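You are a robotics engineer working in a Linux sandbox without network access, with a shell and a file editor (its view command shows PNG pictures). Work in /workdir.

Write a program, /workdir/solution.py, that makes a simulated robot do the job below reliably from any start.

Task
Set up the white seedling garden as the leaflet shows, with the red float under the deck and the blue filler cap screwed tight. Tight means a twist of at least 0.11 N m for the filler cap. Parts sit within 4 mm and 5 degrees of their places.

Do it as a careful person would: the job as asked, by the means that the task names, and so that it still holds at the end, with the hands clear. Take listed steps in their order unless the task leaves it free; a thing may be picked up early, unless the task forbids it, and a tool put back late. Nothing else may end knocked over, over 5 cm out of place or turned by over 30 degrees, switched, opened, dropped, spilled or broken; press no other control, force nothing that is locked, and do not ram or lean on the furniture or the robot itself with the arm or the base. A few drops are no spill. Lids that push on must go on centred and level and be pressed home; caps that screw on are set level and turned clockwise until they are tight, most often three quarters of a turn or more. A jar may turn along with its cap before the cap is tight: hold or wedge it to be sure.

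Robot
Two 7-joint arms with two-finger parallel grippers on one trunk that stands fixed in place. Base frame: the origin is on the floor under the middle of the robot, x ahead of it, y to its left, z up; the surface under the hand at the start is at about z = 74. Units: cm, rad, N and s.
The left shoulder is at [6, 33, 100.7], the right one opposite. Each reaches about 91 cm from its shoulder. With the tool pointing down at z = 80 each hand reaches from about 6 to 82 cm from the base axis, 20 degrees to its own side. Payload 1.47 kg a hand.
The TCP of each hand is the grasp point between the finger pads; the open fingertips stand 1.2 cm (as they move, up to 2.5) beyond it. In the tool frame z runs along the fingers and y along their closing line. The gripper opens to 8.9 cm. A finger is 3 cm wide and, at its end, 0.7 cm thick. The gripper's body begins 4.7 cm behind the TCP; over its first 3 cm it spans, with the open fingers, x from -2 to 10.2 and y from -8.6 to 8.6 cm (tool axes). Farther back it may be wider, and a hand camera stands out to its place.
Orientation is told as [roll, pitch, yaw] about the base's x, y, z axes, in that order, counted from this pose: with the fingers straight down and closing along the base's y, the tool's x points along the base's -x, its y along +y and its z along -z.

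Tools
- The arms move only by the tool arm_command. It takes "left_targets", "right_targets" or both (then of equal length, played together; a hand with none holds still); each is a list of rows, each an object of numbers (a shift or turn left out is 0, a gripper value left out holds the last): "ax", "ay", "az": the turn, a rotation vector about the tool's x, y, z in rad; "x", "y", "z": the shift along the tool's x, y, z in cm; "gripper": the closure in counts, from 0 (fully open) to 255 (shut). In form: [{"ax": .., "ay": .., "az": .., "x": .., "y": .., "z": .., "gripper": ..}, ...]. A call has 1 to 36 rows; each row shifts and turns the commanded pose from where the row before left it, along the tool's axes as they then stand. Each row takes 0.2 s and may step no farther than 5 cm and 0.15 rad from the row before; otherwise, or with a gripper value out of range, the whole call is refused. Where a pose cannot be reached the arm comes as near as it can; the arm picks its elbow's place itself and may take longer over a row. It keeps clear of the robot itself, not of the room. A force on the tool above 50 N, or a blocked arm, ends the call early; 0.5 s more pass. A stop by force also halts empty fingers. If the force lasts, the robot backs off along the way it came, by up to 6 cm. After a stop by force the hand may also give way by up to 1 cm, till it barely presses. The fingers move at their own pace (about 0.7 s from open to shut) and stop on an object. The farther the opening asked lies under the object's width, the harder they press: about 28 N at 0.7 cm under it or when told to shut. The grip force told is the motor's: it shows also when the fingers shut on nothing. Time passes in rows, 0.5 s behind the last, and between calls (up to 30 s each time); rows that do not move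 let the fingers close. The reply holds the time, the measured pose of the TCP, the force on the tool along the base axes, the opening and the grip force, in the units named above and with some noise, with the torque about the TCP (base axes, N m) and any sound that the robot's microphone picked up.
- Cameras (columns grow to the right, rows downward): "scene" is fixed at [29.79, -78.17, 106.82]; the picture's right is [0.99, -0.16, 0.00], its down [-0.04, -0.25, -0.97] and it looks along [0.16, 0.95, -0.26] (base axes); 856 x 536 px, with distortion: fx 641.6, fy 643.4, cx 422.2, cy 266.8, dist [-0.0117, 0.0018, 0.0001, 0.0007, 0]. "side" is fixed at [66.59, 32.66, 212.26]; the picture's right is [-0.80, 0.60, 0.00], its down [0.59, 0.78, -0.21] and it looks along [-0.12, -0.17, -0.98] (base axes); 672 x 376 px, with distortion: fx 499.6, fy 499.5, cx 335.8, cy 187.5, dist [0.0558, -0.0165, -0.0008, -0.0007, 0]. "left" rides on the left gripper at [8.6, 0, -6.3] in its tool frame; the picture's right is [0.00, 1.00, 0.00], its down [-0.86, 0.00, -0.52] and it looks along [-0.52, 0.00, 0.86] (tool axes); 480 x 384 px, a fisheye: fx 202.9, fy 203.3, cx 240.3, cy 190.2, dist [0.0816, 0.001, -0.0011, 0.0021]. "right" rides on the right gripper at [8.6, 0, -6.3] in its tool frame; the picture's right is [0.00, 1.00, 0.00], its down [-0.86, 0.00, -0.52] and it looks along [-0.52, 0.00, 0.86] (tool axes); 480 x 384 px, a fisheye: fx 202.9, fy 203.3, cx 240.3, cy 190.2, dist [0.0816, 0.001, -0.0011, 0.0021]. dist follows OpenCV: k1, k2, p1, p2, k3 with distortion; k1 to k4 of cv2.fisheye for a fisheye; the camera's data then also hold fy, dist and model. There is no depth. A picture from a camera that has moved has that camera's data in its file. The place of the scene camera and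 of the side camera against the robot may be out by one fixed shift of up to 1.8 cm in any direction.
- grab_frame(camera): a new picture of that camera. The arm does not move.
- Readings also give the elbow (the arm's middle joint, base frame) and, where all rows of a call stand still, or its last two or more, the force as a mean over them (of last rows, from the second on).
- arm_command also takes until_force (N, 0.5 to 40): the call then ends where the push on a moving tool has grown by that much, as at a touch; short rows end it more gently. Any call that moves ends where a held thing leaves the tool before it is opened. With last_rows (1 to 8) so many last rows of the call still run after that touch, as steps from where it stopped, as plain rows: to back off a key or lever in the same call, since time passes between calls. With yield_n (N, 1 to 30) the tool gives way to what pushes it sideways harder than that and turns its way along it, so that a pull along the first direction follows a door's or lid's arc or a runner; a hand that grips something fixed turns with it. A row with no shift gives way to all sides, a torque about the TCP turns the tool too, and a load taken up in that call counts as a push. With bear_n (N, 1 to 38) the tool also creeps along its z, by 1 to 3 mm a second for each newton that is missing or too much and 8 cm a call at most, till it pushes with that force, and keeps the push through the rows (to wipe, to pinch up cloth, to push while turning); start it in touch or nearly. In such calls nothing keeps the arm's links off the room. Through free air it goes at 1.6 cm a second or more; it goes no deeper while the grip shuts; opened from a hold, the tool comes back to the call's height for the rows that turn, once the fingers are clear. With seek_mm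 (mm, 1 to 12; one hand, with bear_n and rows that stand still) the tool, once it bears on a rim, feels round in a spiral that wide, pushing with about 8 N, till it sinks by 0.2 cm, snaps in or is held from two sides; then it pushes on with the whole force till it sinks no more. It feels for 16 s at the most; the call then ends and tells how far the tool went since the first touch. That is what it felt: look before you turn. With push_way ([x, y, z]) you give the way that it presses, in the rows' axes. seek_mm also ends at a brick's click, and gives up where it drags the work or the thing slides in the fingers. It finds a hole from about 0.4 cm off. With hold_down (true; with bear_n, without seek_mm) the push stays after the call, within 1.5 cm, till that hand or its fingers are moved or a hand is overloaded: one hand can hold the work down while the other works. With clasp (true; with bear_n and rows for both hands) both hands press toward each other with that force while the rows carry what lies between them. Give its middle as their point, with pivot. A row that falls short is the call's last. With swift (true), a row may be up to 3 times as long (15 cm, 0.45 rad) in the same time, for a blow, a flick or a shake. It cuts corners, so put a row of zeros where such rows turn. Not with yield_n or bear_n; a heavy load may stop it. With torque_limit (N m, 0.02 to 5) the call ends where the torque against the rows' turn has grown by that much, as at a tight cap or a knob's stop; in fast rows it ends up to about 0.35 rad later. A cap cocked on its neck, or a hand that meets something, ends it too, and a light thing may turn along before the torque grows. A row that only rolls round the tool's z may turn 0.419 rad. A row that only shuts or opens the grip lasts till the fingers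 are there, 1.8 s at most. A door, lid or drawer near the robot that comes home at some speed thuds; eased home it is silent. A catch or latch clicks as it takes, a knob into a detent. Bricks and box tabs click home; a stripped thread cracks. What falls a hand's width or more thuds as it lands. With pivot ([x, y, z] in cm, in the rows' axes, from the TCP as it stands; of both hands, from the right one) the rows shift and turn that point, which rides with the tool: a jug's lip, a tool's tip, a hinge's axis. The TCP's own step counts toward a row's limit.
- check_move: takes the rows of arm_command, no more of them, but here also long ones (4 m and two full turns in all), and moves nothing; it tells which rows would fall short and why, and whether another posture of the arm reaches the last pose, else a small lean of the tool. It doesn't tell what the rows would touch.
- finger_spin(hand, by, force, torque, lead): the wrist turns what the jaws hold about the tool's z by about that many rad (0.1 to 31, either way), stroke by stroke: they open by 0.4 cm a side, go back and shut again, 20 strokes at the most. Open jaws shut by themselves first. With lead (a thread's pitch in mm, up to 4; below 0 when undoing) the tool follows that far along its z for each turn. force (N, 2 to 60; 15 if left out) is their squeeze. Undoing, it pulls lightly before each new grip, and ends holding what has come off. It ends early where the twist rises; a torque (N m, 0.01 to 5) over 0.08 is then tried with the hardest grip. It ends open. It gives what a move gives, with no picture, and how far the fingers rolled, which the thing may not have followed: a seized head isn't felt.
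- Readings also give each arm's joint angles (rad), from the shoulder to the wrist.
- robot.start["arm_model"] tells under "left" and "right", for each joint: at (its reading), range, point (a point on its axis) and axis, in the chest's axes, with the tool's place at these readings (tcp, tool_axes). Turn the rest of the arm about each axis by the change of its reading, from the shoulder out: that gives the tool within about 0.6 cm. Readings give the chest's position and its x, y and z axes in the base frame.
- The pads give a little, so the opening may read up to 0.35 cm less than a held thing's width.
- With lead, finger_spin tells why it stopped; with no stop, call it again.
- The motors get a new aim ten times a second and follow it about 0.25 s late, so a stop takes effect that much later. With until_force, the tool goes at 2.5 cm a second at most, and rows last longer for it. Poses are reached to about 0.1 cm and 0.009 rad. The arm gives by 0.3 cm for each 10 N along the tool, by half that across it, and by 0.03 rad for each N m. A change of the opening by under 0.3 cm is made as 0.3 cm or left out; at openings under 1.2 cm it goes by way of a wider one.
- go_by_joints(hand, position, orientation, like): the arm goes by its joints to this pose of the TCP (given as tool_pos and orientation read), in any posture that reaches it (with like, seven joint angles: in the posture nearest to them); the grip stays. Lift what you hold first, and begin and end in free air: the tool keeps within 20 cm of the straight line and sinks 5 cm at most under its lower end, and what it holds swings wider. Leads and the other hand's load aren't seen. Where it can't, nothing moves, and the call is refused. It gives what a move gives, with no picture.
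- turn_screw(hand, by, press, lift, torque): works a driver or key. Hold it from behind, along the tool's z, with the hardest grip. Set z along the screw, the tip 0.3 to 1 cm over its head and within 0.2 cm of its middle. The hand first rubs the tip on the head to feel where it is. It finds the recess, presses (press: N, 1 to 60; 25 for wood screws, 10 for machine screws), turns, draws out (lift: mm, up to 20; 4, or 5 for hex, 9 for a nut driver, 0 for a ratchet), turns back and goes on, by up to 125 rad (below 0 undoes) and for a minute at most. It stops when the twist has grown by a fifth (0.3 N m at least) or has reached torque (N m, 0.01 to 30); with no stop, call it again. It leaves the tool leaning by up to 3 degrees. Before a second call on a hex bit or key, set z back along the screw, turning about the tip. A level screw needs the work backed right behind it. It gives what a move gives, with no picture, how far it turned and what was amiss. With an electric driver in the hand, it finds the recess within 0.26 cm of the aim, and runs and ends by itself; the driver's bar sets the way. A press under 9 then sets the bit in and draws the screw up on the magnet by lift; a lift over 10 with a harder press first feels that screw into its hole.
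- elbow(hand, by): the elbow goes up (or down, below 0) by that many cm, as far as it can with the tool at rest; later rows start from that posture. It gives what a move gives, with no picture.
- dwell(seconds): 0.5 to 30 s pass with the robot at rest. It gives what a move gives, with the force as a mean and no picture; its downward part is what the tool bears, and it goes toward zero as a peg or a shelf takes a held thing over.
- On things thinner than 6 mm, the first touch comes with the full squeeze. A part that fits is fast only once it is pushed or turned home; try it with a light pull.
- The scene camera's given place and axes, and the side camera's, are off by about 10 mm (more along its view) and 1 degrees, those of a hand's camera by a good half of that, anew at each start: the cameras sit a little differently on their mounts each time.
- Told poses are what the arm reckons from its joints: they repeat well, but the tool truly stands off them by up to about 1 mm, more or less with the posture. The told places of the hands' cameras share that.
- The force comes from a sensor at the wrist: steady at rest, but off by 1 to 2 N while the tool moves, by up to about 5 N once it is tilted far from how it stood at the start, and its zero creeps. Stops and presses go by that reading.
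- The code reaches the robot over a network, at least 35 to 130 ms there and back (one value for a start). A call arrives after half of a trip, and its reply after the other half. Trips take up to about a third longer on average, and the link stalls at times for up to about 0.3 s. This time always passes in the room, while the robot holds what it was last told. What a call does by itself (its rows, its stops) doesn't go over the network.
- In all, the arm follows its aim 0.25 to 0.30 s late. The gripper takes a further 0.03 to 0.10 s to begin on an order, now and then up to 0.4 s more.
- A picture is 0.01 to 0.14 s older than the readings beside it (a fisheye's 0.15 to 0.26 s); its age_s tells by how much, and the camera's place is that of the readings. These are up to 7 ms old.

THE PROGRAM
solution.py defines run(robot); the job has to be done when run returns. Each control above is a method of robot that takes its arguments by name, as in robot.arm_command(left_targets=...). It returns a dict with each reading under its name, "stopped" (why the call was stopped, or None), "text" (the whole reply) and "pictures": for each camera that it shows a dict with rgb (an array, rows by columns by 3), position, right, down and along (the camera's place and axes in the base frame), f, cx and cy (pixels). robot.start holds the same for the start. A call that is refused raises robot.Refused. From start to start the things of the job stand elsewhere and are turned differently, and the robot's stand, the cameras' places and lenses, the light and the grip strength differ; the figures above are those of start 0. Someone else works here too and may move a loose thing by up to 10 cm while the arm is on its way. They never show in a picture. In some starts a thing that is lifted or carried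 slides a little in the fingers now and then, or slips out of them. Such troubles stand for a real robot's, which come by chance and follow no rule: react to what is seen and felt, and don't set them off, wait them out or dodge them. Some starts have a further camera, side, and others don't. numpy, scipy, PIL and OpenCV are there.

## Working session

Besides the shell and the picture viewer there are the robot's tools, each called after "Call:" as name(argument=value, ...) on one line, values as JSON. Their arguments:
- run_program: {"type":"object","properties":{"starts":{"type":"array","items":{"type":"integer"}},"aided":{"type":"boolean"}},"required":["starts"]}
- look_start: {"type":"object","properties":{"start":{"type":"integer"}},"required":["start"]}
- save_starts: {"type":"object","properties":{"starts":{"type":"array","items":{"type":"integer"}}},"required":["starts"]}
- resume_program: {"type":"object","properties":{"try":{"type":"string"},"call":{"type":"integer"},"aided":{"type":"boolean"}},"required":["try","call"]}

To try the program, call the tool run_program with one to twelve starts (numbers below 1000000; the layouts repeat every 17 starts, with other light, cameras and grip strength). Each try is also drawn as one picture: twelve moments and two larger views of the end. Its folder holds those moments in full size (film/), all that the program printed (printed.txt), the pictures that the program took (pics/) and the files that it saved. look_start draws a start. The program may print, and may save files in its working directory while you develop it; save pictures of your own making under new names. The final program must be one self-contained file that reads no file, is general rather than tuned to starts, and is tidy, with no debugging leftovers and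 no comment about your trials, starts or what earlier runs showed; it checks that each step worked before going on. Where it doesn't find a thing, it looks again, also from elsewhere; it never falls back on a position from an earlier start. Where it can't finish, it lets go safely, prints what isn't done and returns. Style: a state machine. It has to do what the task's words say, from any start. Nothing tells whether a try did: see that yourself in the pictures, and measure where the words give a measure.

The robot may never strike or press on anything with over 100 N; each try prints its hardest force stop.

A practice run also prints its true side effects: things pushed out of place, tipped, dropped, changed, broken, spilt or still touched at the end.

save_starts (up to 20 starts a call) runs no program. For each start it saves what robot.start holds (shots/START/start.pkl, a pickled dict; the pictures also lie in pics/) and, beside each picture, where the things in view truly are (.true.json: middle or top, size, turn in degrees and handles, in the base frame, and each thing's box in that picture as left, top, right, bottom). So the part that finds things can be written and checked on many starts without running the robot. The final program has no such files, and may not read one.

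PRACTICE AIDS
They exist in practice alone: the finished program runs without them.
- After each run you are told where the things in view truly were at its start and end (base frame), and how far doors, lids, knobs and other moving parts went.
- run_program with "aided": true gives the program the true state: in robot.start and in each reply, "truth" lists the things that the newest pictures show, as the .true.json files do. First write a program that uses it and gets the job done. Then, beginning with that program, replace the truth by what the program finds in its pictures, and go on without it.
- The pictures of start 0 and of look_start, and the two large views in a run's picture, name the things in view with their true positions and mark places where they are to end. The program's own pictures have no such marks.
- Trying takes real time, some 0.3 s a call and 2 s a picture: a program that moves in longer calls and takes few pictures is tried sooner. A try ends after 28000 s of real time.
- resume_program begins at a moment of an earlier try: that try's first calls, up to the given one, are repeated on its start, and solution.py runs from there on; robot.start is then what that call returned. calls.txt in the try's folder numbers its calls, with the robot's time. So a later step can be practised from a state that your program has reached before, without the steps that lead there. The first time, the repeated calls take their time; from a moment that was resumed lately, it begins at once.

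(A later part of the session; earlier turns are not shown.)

Call:
run_program(starts=[225,226,227,228,229,230,231,232,233,234,235,236])

```text
start 225: the program ran to its end; ended at 1037 s after 719 calls; force stops 0; side effects: none; picture: runs/046_start225/film.png
truly, at the start (base frame, cm): garden tank middle [62.9, 3.7, 77.5], turned -84.0 degrees; level float middle [34.9, -14.2, 78.1], turned 172.0 degrees; garden deck middle [38.8, 7.3, 75.1], turned -91.0 degrees; net cup middle [43.2, 28.5, 76.5], turned -95.0 degrees; seedling plug middle [48.7, 37.7, 76.6], turned 138.0 degrees; clear dome middle [34.6, 33.7, 76.3], turned 69.0 degrees; kale marker middle [52.9, -21.5, 77.5], turned -94.0 degrees; net cup middle [57.5, 31.0, 76.5], turned -61.0 degrees; seedling plug middle [70.3, 31.3, 76.6], turned -143.0 degrees; clear dome middle [76.3, 42.7, 76.3], turned 78.0 degrees; basil marker middle [57.9, -21.8, 77.5], turned -94.0 degrees; net cup middle [49.9, 48.8, 76.5], turned -36.0 degrees; seedling plug middle [61.9, 39.8, 76.6], turned 109.0 degrees; clear dome middle [36.4, 53.1, 76.3], turned -147.0 degrees; chard marker middle [47.9, -21.2, 77.5], turned -94.0 degrees; lamp post middle [64.7, -19.5, 83.5], turned -94.0 degrees
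truly, at the end (base frame, cm): garden tank middle [62.6, 3.7, 77.5], turned -84.0 degrees; level float middle [62.6, 16.0, 78.7], turned -138.0 degrees; garden deck middle [62.7, 3.7, 81.1], turned -84.0 degrees; net cup middle [64.0, 3.9, 79.2], turned -132.0 degrees; seedling plug middle [64.7, -3.0, 79.7], turned 109.0 degrees; clear dome middle [63.9, 4.0, 83.1], turned 47.0 degrees; kale marker middle [58.2, 10.1, 83.0], turned -84.0 degrees; net cup middle [63.1, 10.6, 79.2], turned -73.0 degrees; seedling plug middle [63.1, 10.5, 79.7], turned -150.0 degrees; clear dome middle [63.0, 10.6, 83.1], turned 50.0 degrees; basil marker middle [59.0, 3.4, 83.0], turned -84.0 degrees; net cup middle [64.6, -3.0, 79.2], turned -48.0 degrees; seedling plug middle [64.0, 3.8, 79.7], turned 70.0 degrees; clear dome middle [64.4, -3.0, 83.1], turned 160.0 degrees; chard marker middle [59.6, -3.5, 83.0], turned -84.0 degrees; lamp post middle [64.3, -12.5, 85.5], turned -84.0 degrees
The garden is set up.

start 226: the program ran to its end; ended at 1079 s after 752 calls; force stops 0; side effects: none; picture: runs/046_start226/film.png
truly, at the start (base frame, cm): garden tank middle [66.8, -1.6, 77.5], turned -86.0 degrees; level float middle [45.9, -18.6, 78.1], turned 153.0 degrees; garden deck middle [43.9, 0.1, 75.1], turned -89.0 degrees; net cup middle [42.3, 26.0, 76.5], turned -83.0 degrees; seedling plug middle [58.1, 44.4, 76.6], turned 26.0 degrees; clear dome middle [56.0, 30.9, 76.3], turned -2.0 degrees; kale marker middle [57.3, -28.2, 77.5], turned -82.0 degrees; net cup middle [52.2, 21.6, 76.5], turned -67.0 degrees; seedling plug middle [41.7, 37.8, 76.6], turned -113.0 degrees; clear dome middle [66.4, 38.6, 76.3], turned 50.0 degrees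; basil marker middle [62.2, -27.5, 77.5], turned -82.0 degrees; net cup middle [70.2, 22.8, 76.5], turned 50.0 degrees; seedling plug middle [44.4, 51.2, 76.6], turned 32.0 degrees; clear dome middle [84.5, 36.1, 76.3], turned -87.0 degrees; chard marker middle [52.3, -28.9, 77.5], turned -82.0 degrees; lamp post middle [68.4, -23.9, 83.5], turned -82.0 degrees
truly, at the end (base frame, cm): garden tank middle [66.8, -1.6, 77.5], turned -86.0 degrees; level float middle [67.1, 10.6, 78.7], turned -172.0 degrees; garden deck middle [66.8, -1.5, 81.1], turned -86.0 degrees; net cup middle [68.6, -8.3, 79.2], turned -15.0 degrees; seedling plug middle [67.5, 5.4, 79.7], turned -8.0 degrees; clear dome middle [67.5, 5.3, 83.1], turned -27.0 degrees; kale marker middle [62.5, 4.9, 83.0], turned -86.0 degrees; net cup middle [68.1, -1.5, 79.2], turned -108.0 degrees; seedling plug middle [68.0, -1.6, 79.7], turned -80.0 degrees; clear dome middle [68.0, -1.5, 83.1], turned 8.0 degrees; basil marker middle [63.1, -1.8, 83.0], turned -86.0 degrees; net cup middle [67.6, 5.3, 79.2], turned 35.0 degrees; seedling plug middle [68.6, -8.3, 79.7], turned -68.0 degrees; clear dome middle [68.6, -8.3, 83.1], turned -128.0 degrees; chard marker middle [63.5, -8.6, 83.0], turned -86.0 degrees; lamp post middle [68.0, -17.8, 85.5], turned -71.0 degrees
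The garden is set up.

start 227: the program ran to its end; ended at 1230 s after 790 calls; force stops 0; side effects: none; picture: runs/046_start227/film.png
truly, at the start (base frame, cm): garden tank middle [73.3, 4.7, 77.5], turned -90.0 degrees; level float middle [45.2, -14.5, 78.1], turned -16.0 degrees; garden deck middle [50.7, 5.1, 75.1], turned -83.0 degrees; net cup middle [49.5, 33.4, 76.5], turned -163.0 degrees; seedling plug middle [52.9, 56.2, 76.6], turned -163.0 degrees; clear dome middle [65.2, 38.3, 76.3], turned -80.0 degrees; kale marker middle [59.3, -20.4, 77.5], turned -92.0 degrees; net cup middle [84.1, 43.3, 76.5], turned -158.0 degrees; seedling plug middle [73.4, 36.9, 76.6], turned -158.0 degrees; clear dome middle [53.3, 24.9, 76.3], turned 7.0 degrees; basil marker middle [64.3, -20.5, 77.5], turned -92.0 degrees; net cup middle [74.3, 27.4, 76.5], turned 96.0 degrees; seedling plug middle [64.8, 31.2, 76.6], turned -88.0 degrees; clear dome middle [54.6, 46.1, 76.3], turned 119.0 degrees; chard marker middle [54.3, -20.2, 77.5], turned -92.0 degrees; lamp post middle [71.0, -18.0, 83.5], turned -92.0 degrees
truly, at the end (base frame, cm): garden tank middle [73.5, 4.9, 77.5], turned -91.0 degrees; level float middle [74.8, 17.0, 78.7], turned -62.0 degrees; garden deck middle [73.5, 4.9, 81.1], turned -91.0 degrees; net cup middle [74.8, 4.9, 79.2], turned 107.0 degrees; seedling plug middle [74.6, -2.0, 79.7], turned 62.0 degrees; clear dome middle [74.7, 5.0, 83.1], turned -156.0 degrees; kale marker middle [69.9, 11.8, 83.0], turned -91.0 degrees; net cup middle [74.5, -2.0, 79.2], turned 158.0 degrees; seedling plug middle [74.7, 4.9, 79.7], turned 174.0 degrees; clear dome middle [74.8, 11.8, 83.1], turned -9.0 degrees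; basil marker middle [69.7, 5.1, 83.0], turned -91.0 degrees; net cup middle [74.8, 11.8, 79.2], turned 81.0 degrees; seedling plug middle [74.8, 11.7, 79.7], turned -104.0 degrees; clear dome middle [74.4, -2.0, 83.1], turned -167.0 degrees; chard marker middle [69.5, -1.8, 83.0], turned -91.0 degrees; lamp post middle [73.1, -11.4, 85.5], turned -76.0 degrees
The garden is set up.

start 228: the program ran to its end; ended at 1007 s after 714 calls; force stops 0; side effects: none; picture: runs/046_start228/film.png
truly, at the start (base frame, cm): garden tank middle [51.8, -9.8, 77.5], turned -86.0 degrees; level float middle [32.2, -36.8, 78.1], turned -26.0 degrees; garden deck middle [28.8, -13.9, 75.1], turned -89.0 degrees; net cup middle [23.2, 21.9, 76.5], turned -30.0 degrees; seedling plug middle [24.2, 7.1, 76.6], turned 22.0 degrees; clear dome middle [32.6, 12.7, 76.3], turned 173.0 degrees; kale marker middle [44.6, -37.8, 77.5], turned -84.0 degrees; net cup middle [47.0, 16.5, 76.5], turned -113.0 degrees; seedling plug middle [76.5, 18.6, 76.6], turned 75.0 degrees; clear dome middle [36.1, 24.0, 76.3], turned 157.0 degrees; basil marker middle [49.6, -37.3, 77.5], turned -84.0 degrees; net cup middle [52.5, 27.4, 76.5], turned 123.0 degrees; seedling plug middle [67.9, 28.3, 76.6], turned 134.0 degrees; clear dome middle [57.6, 35.9, 76.3], turned 8.0 degrees; chard marker middle [39.7, -38.3, 77.5], turned -84.0 degrees; lamp post middle [55.9, -33.9, 83.5], turned -84.0 degrees
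truly, at the end (base frame, cm): garden tank middle [51.8, -9.8, 77.5], turned -86.0 degrees; level float middle [52.2, 2.4, 78.7], turned -38.0 degrees; garden deck middle [51.8, -9.8, 81.1], turned -86.0 degrees; net cup middle [53.6, -16.5, 79.2], turned 154.0 degrees; seedling plug middle [52.7, -2.8, 79.7], turned 14.0 degrees; clear dome middle [52.7, -2.9, 83.1], turned 160.0 degrees; kale marker middle [47.6, -3.4, 83.0], turned -86.0 degrees; net cup middle [52.7, -2.9, 79.2], turned -123.0 degrees; seedling plug middle [53.0, -9.7, 79.7], turned 68.0 degrees; clear dome middle [52.8, -9.6, 83.1], turned 117.0 degrees; basil marker middle [48.1, -10.1, 83.0], turned -86.0 degrees; net cup middle [52.9, -9.7, 79.2], turned 116.0 degrees; seedling plug middle [53.7, -16.6, 79.7], turned 94.0 degrees; clear dome middle [53.5, -16.6, 83.1], turned -33.0 degrees; chard marker middle [48.5, -16.9, 83.0], turned -86.0 degrees; lamp post middle [52.8, -26.1, 85.5], turned -71.0 degrees
The garden is set up.

start 229: the program ran to its end; ended at 1068 s after 746 calls; force stops 0; side effects: none; picture: runs/046_start229/film.png
truly, at the start (base frame, cm): garden tank middle [64.6, -6.9, 77.5], turned -91.0 degrees; level float middle [46.4, -31.0, 78.1], turned 65.0 degrees; garden deck middle [42.3, -5.5, 75.1], turned -90.0 degrees; net cup middle [46.4, 18.4, 76.5], turned 6.0 degrees; seedling plug middle [45.0, 25.2, 76.6], turned 8.0 degrees; clear dome middle [42.7, 36.8, 76.3], turned -149.0 degrees; kale marker middle [57.0, -34.5, 77.5], turned -89.0 degrees; net cup middle [62.3, 21.5, 76.5], turned -140.0 degrees; seedling plug middle [39.1, 26.4, 76.6], turned -36.0 degrees; clear dome middle [78.3, 28.5, 76.3], turned 18.0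 degrees; basil marker middle [62.0, -34.4, 77.5], turned -89.0 degrees; net cup middle [51.5, 42.6, 76.5], turned -88.0 degrees; seedling plug middle [58.0, 34.1, 76.6], turned 71.0 degrees; clear dome middle [84.3, 37.8, 76.3], turned -96.0 degrees; chard marker middle [52.0, -34.5, 77.5], turned -89.0 degrees; lamp post middle [68.5, -31.5, 83.5], turned -89.0 degrees
truly, at the end (base frame, cm): garden tank middle [64.5, -6.6, 77.5], turned -90.0 degrees; level float middle [65.7, 5.7, 78.7], turned 47.0 degrees; garden deck middle [64.6, -6.6, 81.1], turned -90.0 degrees; net cup middle [65.9, -6.6, 79.2], turned -21.0 degrees; seedling plug middle [65.7, 0.1, 79.7], turned 15.0 degrees; clear dome middle [65.8, -13.4, 83.1], turned -118.0 degrees; kale marker middle [60.8, 0.2, 83.0], turned -90.0 degrees; net cup middle [65.7, 0.1, 79.2], turned -133.0 degrees; seedling plug middle [65.9, -6.6, 79.7], turned 31.0 degrees; clear dome middle [65.7, 0.0, 83.1], turned -10.0 degrees; basil marker middle [60.7, -6.6, 83.0], turned -90.0 degrees; net cup middle [65.8, -13.4, 79.2], turned 122.0 degrees; seedling plug middle [65.8, -13.3, 79.7], turned 162.0 degrees; clear dome middle [65.9, -6.6, 83.1], turned -141.0 degrees; chard marker middle [60.9, -13.4, 83.0], turned -90.0 degrees; lamp post middle [64.6, -22.9, 85.5], turned -75.0 degrees
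The garden is set up.

start 230: the program ran to its end; ended at 1003 s after 736 calls; force stops 0; side effects: none; picture: runs/046_start230/film.png
truly, at the start (base frame, cm): garden tank middle [56.8, -7.5, 77.5], turned -93.0 degrees; level float middle [30.8, -29.3, 78.1], turned 46.0 degrees; garden deck middle [34.5, -10.0, 75.1], turned -90.0 degrees; net cup middle [28.7, 16.0, 76.5], turned -47.0 degrees; seedling plug middle [32.5, 23.6, 76.6], turned -145.0 degrees; clear dome middle [47.9, 22.6, 76.3], turned -111.0 degrees; kale marker middle [49.0, -37.7, 77.5], turned -90.0 degrees; net cup middle [45.5, 14.0, 76.5], turned -90.0 degrees; seedling plug middle [37.1, 14.1, 76.6], turned -168.0 degrees; clear dome middle [47.8, 39.3, 76.3], turned -32.0 degrees; basil marker middle [54.0, -37.8, 77.5], turned -90.0 degrees; net cup middle [73.6, 33.3, 76.5], turned -16.0 degrees; seedling plug middle [55.4, 36.3, 76.6], turned -73.0 degrees; clear dome middle [58.0, 17.2, 76.3], turned 90.0 degrees; chard marker middle [44.0, -37.7, 77.5], turned -90.0 degrees; lamp post middle [60.6, -35.1, 83.5], turned -90.0 degrees
truly, at the end (base frame, cm): garden tank middle [56.8, -7.6, 77.5], turned -92.0 degrees; level float middle [58.5, 4.4, 78.7], turned 119.0 degrees; garden deck middle [56.9, -7.6, 81.1], turned -92.0 degrees; net cup middle [58.2, -7.6, 79.2], turned 15.0 degrees; seedling plug middle [58.1, -7.7, 79.7], turned -172.0 degrees; clear dome middle [58.2, -7.6, 83.1], turned -158.0 degrees; kale marker middle [53.3, -0.7, 83.0], turned -92.0 degrees; net cup middle [58.4, -0.9, 79.2], turned -92.0 degrees; seedling plug middle [58.5, -1.0, 79.7], turned -172.0 degrees; clear dome middle [57.9, -14.3, 83.1], turned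 176.0 degrees; basil marker middle [53.0, -7.4, 83.0], turned -92.0 degrees; net cup middle [57.9, -14.4, 79.2], turned -152.0 degrees; seedling plug middle [57.9, -14.3, 79.7], turned 150.0 degrees; clear dome middle [58.4, -0.9, 83.1], turned 88.0 degrees; chard marker middle [52.8, -14.3, 83.0], turned -92.0 degrees; lamp post middle [56.2, -23.9, 85.5], turned -74.0 degrees
The garden is set up.

start 231: the program ran to its end; ended at 994 s after 724 calls; force stops 0; side effects: none; picture: runs/046_start231/film.png
truly, at the start (base frame, cm): garden tank middle [63.3, -11.2, 77.5], turned -84.0 degrees; level float middle [39.1, -40.2, 78.1], turned 135.0 degrees; garden deck middle [38.7, -7.1, 75.1], turned -89.0 degrees; net cup middle [35.3, 16.5, 76.5], turned 53.0 degrees; seedling plug middle [44.0, 14.4, 76.6], turned -88.0 degrees; clear dome middle [39.0, 36.0, 76.3], turned 127.0 degrees; kale marker middle [52.9, -38.5, 77.5], turned -80.0 degrees; net cup middle [49.1, 26.0, 76.5], turned -172.0 degrees; seedling plug middle [50.0, 33.7, 76.6], turned -68.0 degrees; clear dome middle [75.5, 34.4, 76.3], turned -46.0 degrees; basil marker middle [57.8, -37.6, 77.5], turned -80.0 degrees; net cup middle [58.0, 16.6, 76.5], turned 5.0 degrees; seedling plug middle [67.5, 21.0, 76.6], turned -15.0 degrees; clear dome middle [62.5, 28.3, 76.3], turned 39.0 degrees; chard marker middle [47.9, -39.4, 77.5], turned -80.0 degrees; lamp post middle [63.8, -33.8, 83.5], turned -80.0 degrees
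truly, at the end (base frame, cm): garden tank middle [63.4, -11.2, 77.5], turned -84.0 degrees; level float middle [63.3, 1.0, 78.7], turned 141.0 degrees; garden deck middle [63.4, -11.2, 81.1], turned -84.0 degrees; net cup middle [64.6, -11.1, 79.2], turned -96.0 degrees; seedling plug middle [64.5, -11.0, 79.7], turned 3.0 degrees; clear dome middle [65.1, -17.7, 83.1], turned -2.0 degrees; kale marker middle [58.9, -4.9, 83.0], turned -84.0 degrees; net cup middle [65.2, -17.8, 79.2], turned 40.0 degrees; seedling plug middle [65.3, -17.8, 79.7], turned 151.0 degrees; clear dome middle [64.5, -11.0, 83.1], turned -100.0 degrees; basil marker middle [59.6, -11.6, 83.0], turned -84.0 degrees; net cup middle [64.0, -4.3, 79.2], turned 0.0 degrees; seedling plug middle [63.9, -4.2, 79.7], turned -37.0 degrees; clear dome middle [64.0, -4.2, 83.1], turned 91.0 degrees; chard marker middle [60.3, -18.4, 83.0], turned -84.0 degrees; lamp post middle [65.0, -27.4, 85.5], turned -69.0 degrees
The garden is set up.

start 232: the program ran to its end; ended at 1163 s after 768 calls; force stops 0; side effects: none; picture: runs/046_start232/film.png
truly, at the start (base frame, cm): garden tank middle [68.5, 5.6, 77.5], turned -85.0 degrees; level float middle [47.8, -23.5, 78.1], turned -86.0 degrees; garden deck middle [44.0, 0.1, 75.1], turned 88.0 degrees; net cup middle [70.9, 29.7, 76.5], turned -70.0 degrees; seedling plug middle [65.7, 44.9, 76.6], turned 165.0 degrees; clear dome middle [51.2, 44.1, 76.3], turned 73.0 degrees; kale marker middle [58.6, -22.1, 77.5], turned -85.0 degrees; net cup middle [42.6, 28.0, 76.5], turned -80.0 degrees; seedling plug middle [44.4, 20.9, 76.6], turned -165.0 degrees; clear dome middle [41.3, 40.3, 76.3], turned 61.0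 degrees; basil marker middle [63.6, -21.7, 77.5], turned -85.0 degrees; net cup middle [72.4, 52.9, 76.5], turned 92.0 degrees; seedling plug middle [52.6, 32.2, 76.6], turned 17.0 degrees; clear dome middle [57.6, 52.4, 76.3], turned 107.0 degrees; chard marker middle [53.6, -22.6, 77.5], turned -85.0 degrees; lamp post middle [69.9, -18.5, 83.5], turned -85.0 degrees
truly, at the end (base frame, cm): garden tank middle [68.3, 5.6, 77.5], turned -86.0 degrees; level float middle [68.6, 17.8, 78.7], turned -66.0 degrees; garden deck middle [68.3, 5.6, 81.1], turned -86.0 degrees; net cup middle [69.0, 12.4, 79.2], turned -83.0 degrees; seedling plug middle [70.0, -0.9, 79.7], turned -100.0 degrees; clear dome middle [68.9, 12.4, 83.1], turned 33.0 degrees; kale marker middle [64.0, 12.2, 83.0], turned -86.0 degrees; net cup middle [69.4, 5.6, 79.2], turned -84.0 degrees; seedling plug middle [68.9, 12.4, 79.7], turned -160.0 degrees; clear dome middle [69.5, 5.6, 83.1], turned 5.0 degrees; basil marker middle [64.5, 5.4, 83.0], turned 94.0 degrees; net cup middle [70.1, -1.0, 79.2], turned 38.0 degrees; seedling plug middle [69.5, 5.7, 79.7], turned -3.0 degrees; clear dome middle [70.1, -1.0, 83.1], turned 98.0 degrees; chard marker middle [65.0, -1.4, 83.0], turned -86.0 degrees; lamp post middle [69.4, -10.6, 85.5], turned -71.0 degrees
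The garden is set up.

start 233: the program ran to its end; ended at 1089 s after 746 calls; force stops 0; side effects: none; picture: runs/046_start233/film.png
truly, at the start (base frame, cm): garden tank middle [70.8, -5.7, 77.5], turned -91.0 degrees; level float middle [45.0, -33.5, 78.1], turned -44.0 degrees; garden deck middle [47.2, -5.0, 75.1], turned -89.0 degrees; net cup middle [51.3, 21.4, 76.5], turned -20.0 degrees; seedling plug middle [53.7, 39.5, 76.6], turned 63.0 degrees; clear dome middle [56.0, 31.7, 76.3], turned 50.0 degrees; kale marker middle [57.5, -32.8, 77.5], turned -80.0 degrees; net cup middle [88.8, 27.6, 76.5], turned -84.0 degrees; seedling plug middle [82.2, 21.1, 76.6], turned -158.0 degrees; clear dome middle [62.9, 42.1, 76.3], turned -177.0 degrees; basil marker middle [62.4, -31.9, 77.5], turned -80.0 degrees; net cup middle [69.2, 18.6, 76.5], turned 145.0 degrees; seedling plug middle [66.6, 28.4, 76.6], turned 19.0 degrees; clear dome middle [71.0, 40.9, 76.3], turned -152.0 degrees; chard marker middle [52.6, -33.7, 77.5], turned -80.0 degrees; lamp post middle [68.4, -28.1, 83.5], turned -80.0 degrees
truly, at the end (base frame, cm): garden tank middle [71.2, -5.4, 77.5], turned -91.0 degrees; level float middle [72.5, 6.8, 78.7], turned -90.0 degrees; garden deck middle [71.2, -5.3, 81.1], turned -91.0 degrees; net cup middle [72.4, -5.4, 79.2], turned 59.0 degrees; seedling plug middle [72.3, -12.0, 79.7], turned -75.0 degrees; clear dome middle [72.6, 1.5, 83.1], turned 18.0 degrees; kale marker middle [67.7, 1.5, 83.0], turned -91.0 degrees; net cup middle [72.4, -12.1, 79.2], turned -116.0 degrees; seedling plug middle [72.5, 1.6, 79.7], turned -168.0 degrees; clear dome middle [72.4, -12.0, 83.1], turned 32.0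 degrees; basil marker middle [67.4, -5.3, 83.0], turned -91.0 degrees; net cup middle [72.6, 1.5, 79.2], turned 136.0 degrees; seedling plug middle [72.4, -5.5, 79.7], turned -16.0 degrees; clear dome middle [72.3, -5.4, 83.1], turned 148.0 degrees; chard marker middle [67.3, -12.1, 83.0], turned -91.0 degrees; lamp post middle [70.8, -21.7, 85.5], turned -76.0 degrees
The garden is set up.

start 234: the program ran to its end; ended at 1055 s after 743 calls; force stops 0; side effects: none; picture: runs/046_start234/film.png
truly, at the start (base frame, cm): garden tank middle [72.6, 2.5, 77.5], turned -85.0 degrees; level float middle [53.5, -24.4, 78.1], turned -87.0 degrees; garden deck middle [48.3, 3.7, 75.1], turned -88.0 degrees; net cup middle [47.2, 26.6, 76.5], turned -141.0 degrees; seedling plug middle [66.0, 41.0, 76.6], turned 90.0 degrees; clear dome middle [73.6, 41.1, 76.3], turned 150.0 degrees; kale marker middle [63.7, -23.1, 77.5], turned -93.0 degrees; net cup middle [46.6, 40.2, 76.5], turned 103.0 degrees; seedling plug middle [72.4, 33.2, 76.6], turned 74.0 degrees; clear dome middle [61.9, 32.3, 76.3], turned 98.0 degrees; basil marker middle [68.7, -23.4, 77.5], turned -93.0 degrees; net cup middle [71.1, 55.3, 76.5], turned 172.0 degrees; seedling plug middle [44.4, 49.4, 76.6], turned -149.0 degrees; clear dome middle [81.6, 42.7, 76.3], turned 95.0 degrees; chard marker middle [58.7, -22.8, 77.5], turned -93.0 degrees; lamp post middle [75.4, -21.1, 83.5], turned -93.0 degrees
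truly, at the end (base frame, cm): garden tank middle [72.6, 2.6, 77.5], turned -85.0 degrees; level float middle [72.7, 14.8, 78.7], turned -141.0 degrees; garden deck middle [72.5, 2.6, 81.1], turned -85.0 degrees; net cup middle [73.2, 9.4, 79.2], turned -165.0 degrees; seedling plug middle [73.7, 2.8, 79.7], turned 78.0 degrees; clear dome middle [73.6, 2.9, 83.1], turned 92.0 degrees; kale marker middle [68.2, 9.0, 83.0], turned -85.0 degrees; net cup middle [73.7, 2.8, 79.2], turned 120.0 degrees; seedling plug middle [73.1, 9.3, 79.7], turned 49.0 degrees; clear dome middle [73.2, 9.4, 83.1], turned 72.0 degrees; basil marker middle [68.8, 2.2, 83.0], turned 95.0 degrees; net cup middle [74.4, -4.0, 79.2], turned 103.0 degrees; seedling plug middle [74.4, -4.1, 79.7], turned -142.0 degrees; clear dome middle [74.4, -3.9, 83.1], turned 84.0 degrees; chard marker middle [69.4, -4.6, 83.0], turned -85.0 degrees; lamp post middle [74.0, -13.7, 85.5], turned -85.0 degrees
The garden is set up.

start 235: the program ran to its end; ended at 1103 s after 761 calls; force stops 0; side effects: none; picture: runs/046_start235/film.png
truly, at the start (base frame, cm): garden tank middle [67.0, -8.3, 77.5], turned -96.0 degrees; level float middle [49.6, -39.1, 78.1], turned -54.0 degrees; garden deck middle [43.4, -3.2, 75.1], turned -87.0 degrees; net cup middle [42.4, 19.5, 76.5], turned 170.0 degrees; seedling plug middle [88.9, 15.9, 76.6], turned -39.0 degrees; clear dome middle [50.6, 37.8, 76.3], turned -143.0 degrees; kale marker middle [59.8, -36.3, 77.5], turned -95.0 degrees; net cup middle [55.6, 27.1, 76.5], turned 86.0 degrees; seedling plug middle [47.0, 28.2, 76.6], turned 122.0 degrees; clear dome middle [60.5, 37.7, 76.3], turned 93.0 degrees; basil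 marker middle [64.7, -36.7, 77.5], turned -95.0 degrees; net cup middle [76.1, 15.9, 76.5], turned -85.0 degrees; seedling plug middle [55.4, 17.2, 76.6], turned -25.0 degrees; clear dome middle [79.9, 29.5, 76.3], turned 152.0 degrees; chard marker middle [54.8, -35.9, 77.5], turned -95.0 degrees; lamp post middle [71.5, -34.5, 83.5], turned -95.0 degrees
truly, at the end (base frame, cm): garden tank middle [67.0, -8.3, 77.5], turned -95.0 degrees; level float middle [69.4, 3.7, 78.7], turned -14.0 degrees; garden deck middle [67.1, -8.3, 81.1], turned -95.0 degrees; net cup middle [68.3, -8.4, 79.2], turned 130.0 degrees; seedling plug middle [68.4, -8.5, 79.7], turned -81.0 degrees; clear dome middle [67.7, -15.3, 83.1], turned 46.0 degrees; kale marker middle [63.9, -1.2, 83.0], turned -95.0 degrees; net cup middle [67.7, -15.2, 79.2], turned -37.0 degrees; seedling plug middle [67.7, -15.3, 79.7], turned -34.0 degrees; clear dome middle [68.3, -8.4, 83.1], turned -47.0 degrees; basil marker middle [63.3, -8.0, 83.0], turned -95.0 degrees; net cup middle [69.0, -1.5, 79.2], turned -95.0 degrees; seedling plug middle [68.9, -1.6, 79.7], turned 8.0 degrees; clear dome middle [68.9, -1.5, 83.1], turned 86.0 degrees; chard marker middle [62.7, -14.7, 83.0], turned -95.0 degrees; lamp post middle [65.5, -24.5, 85.5], turned -80.0 degrees
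The garden is set up.

start 236: the program ran to its end; ended at 1301 s after 947 calls; force stops 0; side effects: none; picture: runs/046_start236/film.png
truly, at the start (base frame, cm): garden tank middle [68.0, -7.9, 77.5], turned -87.0 degrees; level float middle [81.9, -31.0, 78.1], turned 82.0 degrees; garden deck middle [43.3, -13.3, 75.1], turned -90.0 degrees; net cup middle [69.4, 16.4, 76.5], turned 159.0 degrees; seedling plug middle [62.7, 34.3, 76.6], turned 91.0 degrees; clear dome middle [47.7, 23.4, 76.3], turned -73.0 degrees; kale marker middle [57.2, -32.5, 77.5], turned -90.0 degrees; net cup middle [57.6, 22.9, 76.5], turned -21.0 degrees; seedling plug middle [45.5, 35.1, 76.6], turned 1.0 degrees; clear dome middle [69.1, 27.4, 76.3], turned -146.0 degrees; basil marker middle [62.2, -32.5, 77.5], turned -90.0 degrees; net cup middle [39.8, 26.1, 76.5], turned 99.0 degrees; seedling plug middle [82.6, 36.1, 76.6], turned 90.0 degrees; clear dome middle [43.3, 44.5, 76.3], turned -72.0 degrees; chard marker middle [52.2, -32.5, 77.5], turned -90.0 degrees; lamp post middle [68.8, -29.7, 83.5], turned -90.0 degrees
truly, at the end (base frame, cm): garden tank middle [67.7, -7.8, 77.5], turned -87.0 degrees; level float middle [68.4, 4.5, 78.7], turned 84.0 degrees; garden deck middle [67.8, -7.7, 81.1], turned -87.0 degrees; net cup middle [68.6, -0.8, 79.2], turned 142.0 degrees; seedling plug middle [68.7, -0.7, 79.7], turned 75.0 degrees; clear dome middle [68.8, -7.7, 83.1], turned 22.0 degrees; kale marker middle [63.7, -1.2, 83.0], turned -87.0 degrees; net cup middle [68.9, -7.7, 79.2], turned -46.0 degrees; seedling plug middle [69.4, -14.4, 79.7], turned -131.0 degrees; clear dome middle [68.5, -0.7, 83.1], turned -179.0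 degrees; basil marker middle [64.0, -8.0, 83.0], turned -87.0 degrees; net cup middle [69.4, -14.4, 79.2], turned -53.0 degrees; seedling plug middle [68.9, -7.7, 79.7], turned 62.0 degrees; clear dome middle [69.4, -14.4, 83.1], turned 97.0 degrees; chard marker middle [64.3, -14.7, 83.0], turned -87.0 degrees; lamp post middle [68.6, -24.1, 85.5], turned -87.0 degrees
The garden is set up.
```

```bash
cd /workdir && ./sum.py 046; grep -l "leant\|hardest" runs/046_*/trace.txt; ls runs/046_start236
```

```text
== 046_start225
  718 FINI p145 lamp bar left tilt 0.15: SAY The garden is set up.
== 046_start226
  237 CHEC p47 net cup cap left tilt 0.30: DOUBT net cup 1
  345 GRAS p71 plug middle left tilt 0.15: SAY Setback: the plug isn't where it was
  350 SEAR p77 plug middle left tilt 0.15: PIN plug True [47.13 31.45 77.77] lean 0.00
  751 FINI p155 lamp bar right tilt 0.15: SAY The garden is set up.
== 046_start227
  134 GRAS p35 filler cap right tilt 0.30: SAY Setback: the cap isn't where it was
  139 SEAR p41 filler cap right tilt 0.30: PIN cap True [47.89 -14.94 74.89] lean 0.00
  276 CHEC p55 net cup cap left tilt 0.38: DOUBT net cup 1
  673 AIM p135 post float right tilt 0.90: SAY Setback: the post seems to have slid in the fingers
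  676 EXAMINE post float right tilt 0.90
  740 DRAW lamp bar left tilt 0.00 DRAW
  789 FINI p160 lamp bar left tilt 0.78: SAY The garden is set up.
== 046_start228
  713 FINI p145 lamp bar right tilt 0.00: SAY The garden is set up.
== 046_start229
  242 CHEC p47 net cup cap left tilt 0.30: DOUBT net cup 1
  694 DRAW lamp bar right tilt 0.00 DRAW
  745 FINI p149 lamp bar right tilt 0.00: SAY The garden is set up.
== 046_start230
  473 CHEC p93 dome middle left tilt 0.00: DOUBT dome 1
  735 FINI p147 lamp bar right tilt 0.00: SAY The garden is set up.
== 046_start231
  332 CHEC p67 plug cap left tilt 0.38: DOUBT plug 1
  723 FINI p147 lamp bar right tilt 0.00: SAY The garden is set up.
== 046_start232
  332 AIM p65 plug cap left tilt 0.15: SAY Setback: the plug seems to have slid in the fingers
  335 EXAMINE plug cap left tilt 0.15
  354 CHEC p71 plug cap left tilt 0.15: DOUBT plug 1
  411 AIM p83 plug float left tilt 0.00: SAY Setback: the plug seems to have slid in the fingers
  414 EXAMINE plug float left tilt 0.00
  767 FINI p156 lamp bar left tilt 0.15: SAY The garden is set up.
== 046_start233
  240 GRAS p49 net cup middle left tilt 0.30: SAY Setback: the net cup isn't where it was
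  245 SEAR p55 net cup middle left tilt 0.30: PIN net cup True [49.7 12.23 77.21] lean 0.00
  745 FINI p153 lamp bar right tilt 0.30: SAY The garden is set up.
== 046_start234
  281 CHEC p53 net cup middle left tilt 0.30: DOUBT net cup 1
  656 CHEC p129 post float right tilt 0.69: DOUBT post 1
  742 FINI p148 lamp bar left tilt 0.45: SAY The garden is set up.
== 046_start235
  243 CHEC p47 net cup cap left tilt 0.38: DOUBT net cup 1
  256 GRAS p51 net cup middle left tilt 0.30: SAY Setback: the net cup isn't where it was
  261 SEAR p57 net cup middle left tilt 0.30: PIN net cup True [42.8 24.95 77.21] lean 0.00
  760 FINI p155 lamp bar right tilt 0.00: SAY The garden is set up.
== 046_start236
  501 GRAS p63 plug cap left tilt 0.45: SAY Setback: the plug isn't where it was
  506 SEAR p69 plug cap left tilt 0.45: PIN plug True [38.25 36.62 77.77] lean 0.00
  655 CHEC p95 dome cap left tilt 0.45: DOUBT dome 1
  946 FINI p155 lamp bar right tilt 0.00: SAY The garden is set up.
calls.txt
film
film.png
log.pkl
pics
printed.txt
snaps.pkl
solution.py
trace.txt
```

View /workdir/runs/046_start236/film.png

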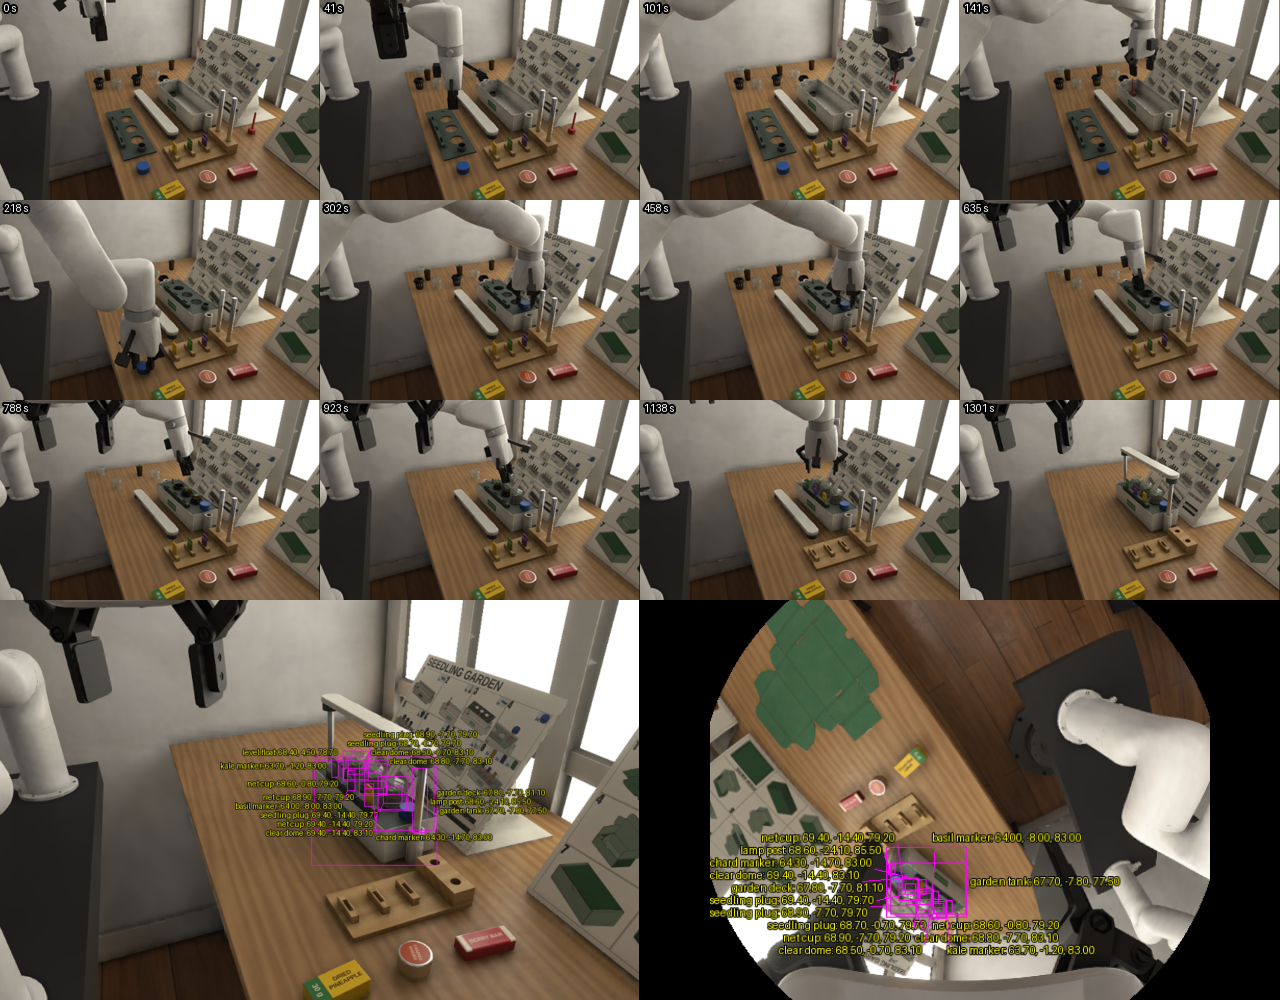

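```bash
cd /workdir && for s in 225 226 227 228 229 230 231 232 233 234 235 236; do echo -n "$s: "; awk '/TIGHTEN/{f=1} /RELEASE/{if(f){exit}} f' runs/046_start$s/trace.txt > /tmp/t.txt; echo -n "strokes $(grep -c torque_limit /tmp/t.txt) "; grep dwell /tmp/t.txt | tail -1; done; awk '/TIGHTEN/{f=1} /RELEASE/{if(f){exit}} f' runs/046_start236/trace.txt | cut -c1-170 | head -30
```

```text
225: strokes 5   dwell [-3.3, -2.2, 6.4] [0.05, 0.1, 0.19]
226: strokes 5   dwell [-2.4, -1.1, 5.7] [-0.04, 0.06, 0.23]
227: strokes 6   dwell [-4.8, -1.2, 6.4] [-0.2, 0.07, 0.47]
228: strokes 5   dwell [0.8, 1.2, 4.3] [-0.07, 0.12, 0.19]
229: strokes 6   dwell [-2.6, 0.3, 5.6] [-0.1, 0.06, 0.21]
230: strokes 6   dwell [-3.4, -2.2, 7.3] [0.01, 0.13, 0.33]
231: strokes 5   dwell [-3.7, -1.3, 6.5] [0.03, 0.1, 0.21]
232: strokes 6   dwell [0.4, 0.7, 4.5] [-0.1, 0.1, 0.23]
233: strokes 5   dwell [-3.3, -0.8, 6.1] [-0.05, 0.04, 0.19]
234: strokes 6   dwell [-2.0, -1.0, 6.0] [-0.12, 0.2, 0.53]
235: strokes 6   dwell [-3.2, -1.1, 6.4] [0.0, 0.14, 0.2]
236: strokes 29   dwell [-2.4, -1.2, 6.3] [0.02, 0.05, 0.52]
[156] TIGHTEN t=237 off [  0.     0.04   0.7    0.32  -0.08 134.93]
  arm {'torque_limit': 0.15,'bear_n': 6} [69.72,-20.05,84.46] m[0.   0.01 0.  ] F [-1.4,-0.2,5.4] T [-0.04,0.14,0.02] w 3.56 g 27.6 el -28.0 1.0s 
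  arm  [69.71,-20.05,84.46] m[-0.01  0.    0.  ] F [0.4,0.1,1.0] T [-0.01,0.06,-0.01] w 3.56 g 27.7 el -28.0 0.8s 
  arm  [69.71,-20.05,84.45] m[ 0.    0.   -0.01] F [0.1,0.0,0.3] T [0.0,0.02,-0.01] w 4.35 g 0.0 el -28.0 1.1s 
  arm  [69.61,-20.07,83.96] m[ 0.   -0.03  0.03] F [-0.1,-0.3,0.2] T [0.04,0.0,-0.01] w 4.35 g 0.1 el -27.9 1.0s 
  arm  [69.66,-19.99,83.94] m[0.05 0.05 0.01] F [0.4,-0.3,0.1] T [0.06,0.06,-0.01] w 4.35 g 0.0 el -28.68 1.4s 
  arm  [69.67,-20.02,83.94] m[0.06 0.02 0.01] F [0.4,-0.3,0.1] T [0.05,0.07,-0.01] w 4.35 g 0.1 el -28.68 0.8s 
  arm  [69.67,-20.02,83.95] m[0.06 0.02 0.02] F [0.2,-0.2,0.0] T [0.03,0.04,-0.01] w 3.56 g 27.7 el -28.68 1.6s 
  arm {'torque_limit': 0.15,'bear_n': 6} [69.73,-20.0,83.95] m[0.12 0.04 0.02] F [0.1,0.6,5.3] T [-0.07,0.13,0.02] w 3.56 g 27.3 el -27.71 1.6s 
  arm  [69.68,-20.0,83.95] m[-0.05  0.    0.  ] F [1.1,-0.6,2.3] T [-0.01,0.02,-0.02] w 3.56 g 27.5 el -27.69 0.9s 
  arm  [69.67,-20.02,83.83] m[-0.01 -0.02 -0.12] F [0.4,-0.3,-0.1] T [0.04,0.07,0.0] w 4.35 g 0.1 el -27.68 1.0s 
  arm  [69.56,-20.09,83.94] m[-0.05 -0.05  0.01] F [0.1,-0.5,0.1] T [0.06,0.02,-0.01] w 4.35 g 0.1 el -27.81 0.8s 
  arm  [69.66,-20.08,83.92] m[ 0.05 -0.04 -0.01] F [0.3,0.2,0.1] T [-0.03,0.05,-0.01] w 4.35 g 0.0 el -28.7 1.5s 
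  arm  [69.66,-20.07,83.94] m[ 0.05 -0.03  0.01] F [0.4,0.0,0.1] T [0.0,0.05,-0.01] w 4.35 g 0.0 el -28.7 0.8s 
  arm  [69.67,-20.08,83.94] m[ 0.06 -0.04  0.01] F [0.5,0.1,0.2] T [-0.02,0.07,-0.01] w 3.56 g 27.7 el -28.7 1.5s 
  arm {'torque_limit': 0.15,'bear_n': 6} [69.66,-20.06,83.92] m[ 0.05 -0.02 -0.01] F [0.5,0.0,6.0] T [0.02,0.26,0.01] w 3.56 g 27.5 el -27.68 1.7s 
  arm  [69.64,-20.1,83.92] m[-0.02 -0.04  0.  ] F [0.9,0.9,3.2] T [0.07,0.11,-0.03] w 3.56 g 27.8 el -27.68 0.8s 
  arm  [69.59,-20.13,83.8] m[-0.05 -0.03 -0.12] F [0.3,0.0,0.0] T [0.0,0.04,-0.01] w 4.35 g 0.0 el -27.58 1.1s 
  arm  [69.49,-19.99,83.82] m[-0.12  0.05 -0.11] F [0.2,0.0,0.5] T [0.0,0.04,-0.01] w 4.35 g 0.0 el -27.5 0.8s 
  arm  [69.53,-20.06,83.83] m[-0.08 -0.02 -0.1 ] F [0.6,-0.1,0.1] T [0.03,0.09,-0.01] w 4.35 g 0.0 el -28.4 1.4s 
  arm  [69.65,-20.13,83.89] m[ 0.04 -0.09 -0.04] F [0.3,0.0,0.1] T [0.01,0.05,-0.01] w 4.35 g 0.0 el -28.4 0.9s 
  arm  [69.61,-20.11,83.91] m[ 0.   -0.07 -0.02] F [0.8,-0.2,0.3] T [0.0,0.07,-0.02] w 3.56 g 27.8 el -28.41 1.0s 
  arm {'torque_limit': 0.15,'bear_n': 6} [69.69,-20.1,83.89] m[ 0.08 -0.06 -0.04] F [-0.8,-0.9,5.3] T [0.01,0.17,0.01] w 3.56 g 28.2 el -27.42 1.6s 
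  arm  [69.63,-20.09,83.89] m[-0.06  0.01  0.  ] F [1.3,-0.7,2.2] T [0.03,0.08,-0.03] w 3.56 g 27.6 el -27.42 0.9s 
  arm  [69.61,-20.07,83.77] m[-0.02  0.02 -0.12] F [0.4,-0.1,0.2] T [0.02,0.06,-0.01] w 4.35 g 0.1 el -27.42 1.0s 
  arm  [69.59,-20.07,83.75] m[-0.02 -0.03 -0.18] F [0.3,0.0,0.0] T [0.01,0.04,-0.01] w 4.35 g 0.1 el -27.42 0.8s 
  arm  [69.57,-20.01,83.89] m[-0.04  0.03 -0.04] F [0.3,0.0,0.2] T [0.01,0.06,-0.01] w 4.35 g 0.0 el -28.21 1.5s 
  arm  [69.55,-20.01,83.84] m[-0.06  0.03 -0.09] F [0.3,0.2,0.2] T [-0.03,0.05,0.0] w 4.35 g 0.1 el -28.21 0.8s 
  arm  [69.59,-20.04,83.86] m[-0.02  0.   -0.07] F [0.5,-0.2,2.4] T [0.01,0.1,0.0] w 3.56 g 27.6 el -28.21 1.6s 
  arm {'torque_limit': 0.15,'bear_n': 6} [69.61,-20.04,83.85] m[ 0.    0.   -0.08] F [-2.3,-0.7,6.9] T [0.01,0.13,0.01] w 3.56 g 27.4 el -27.21 1.6s 
```

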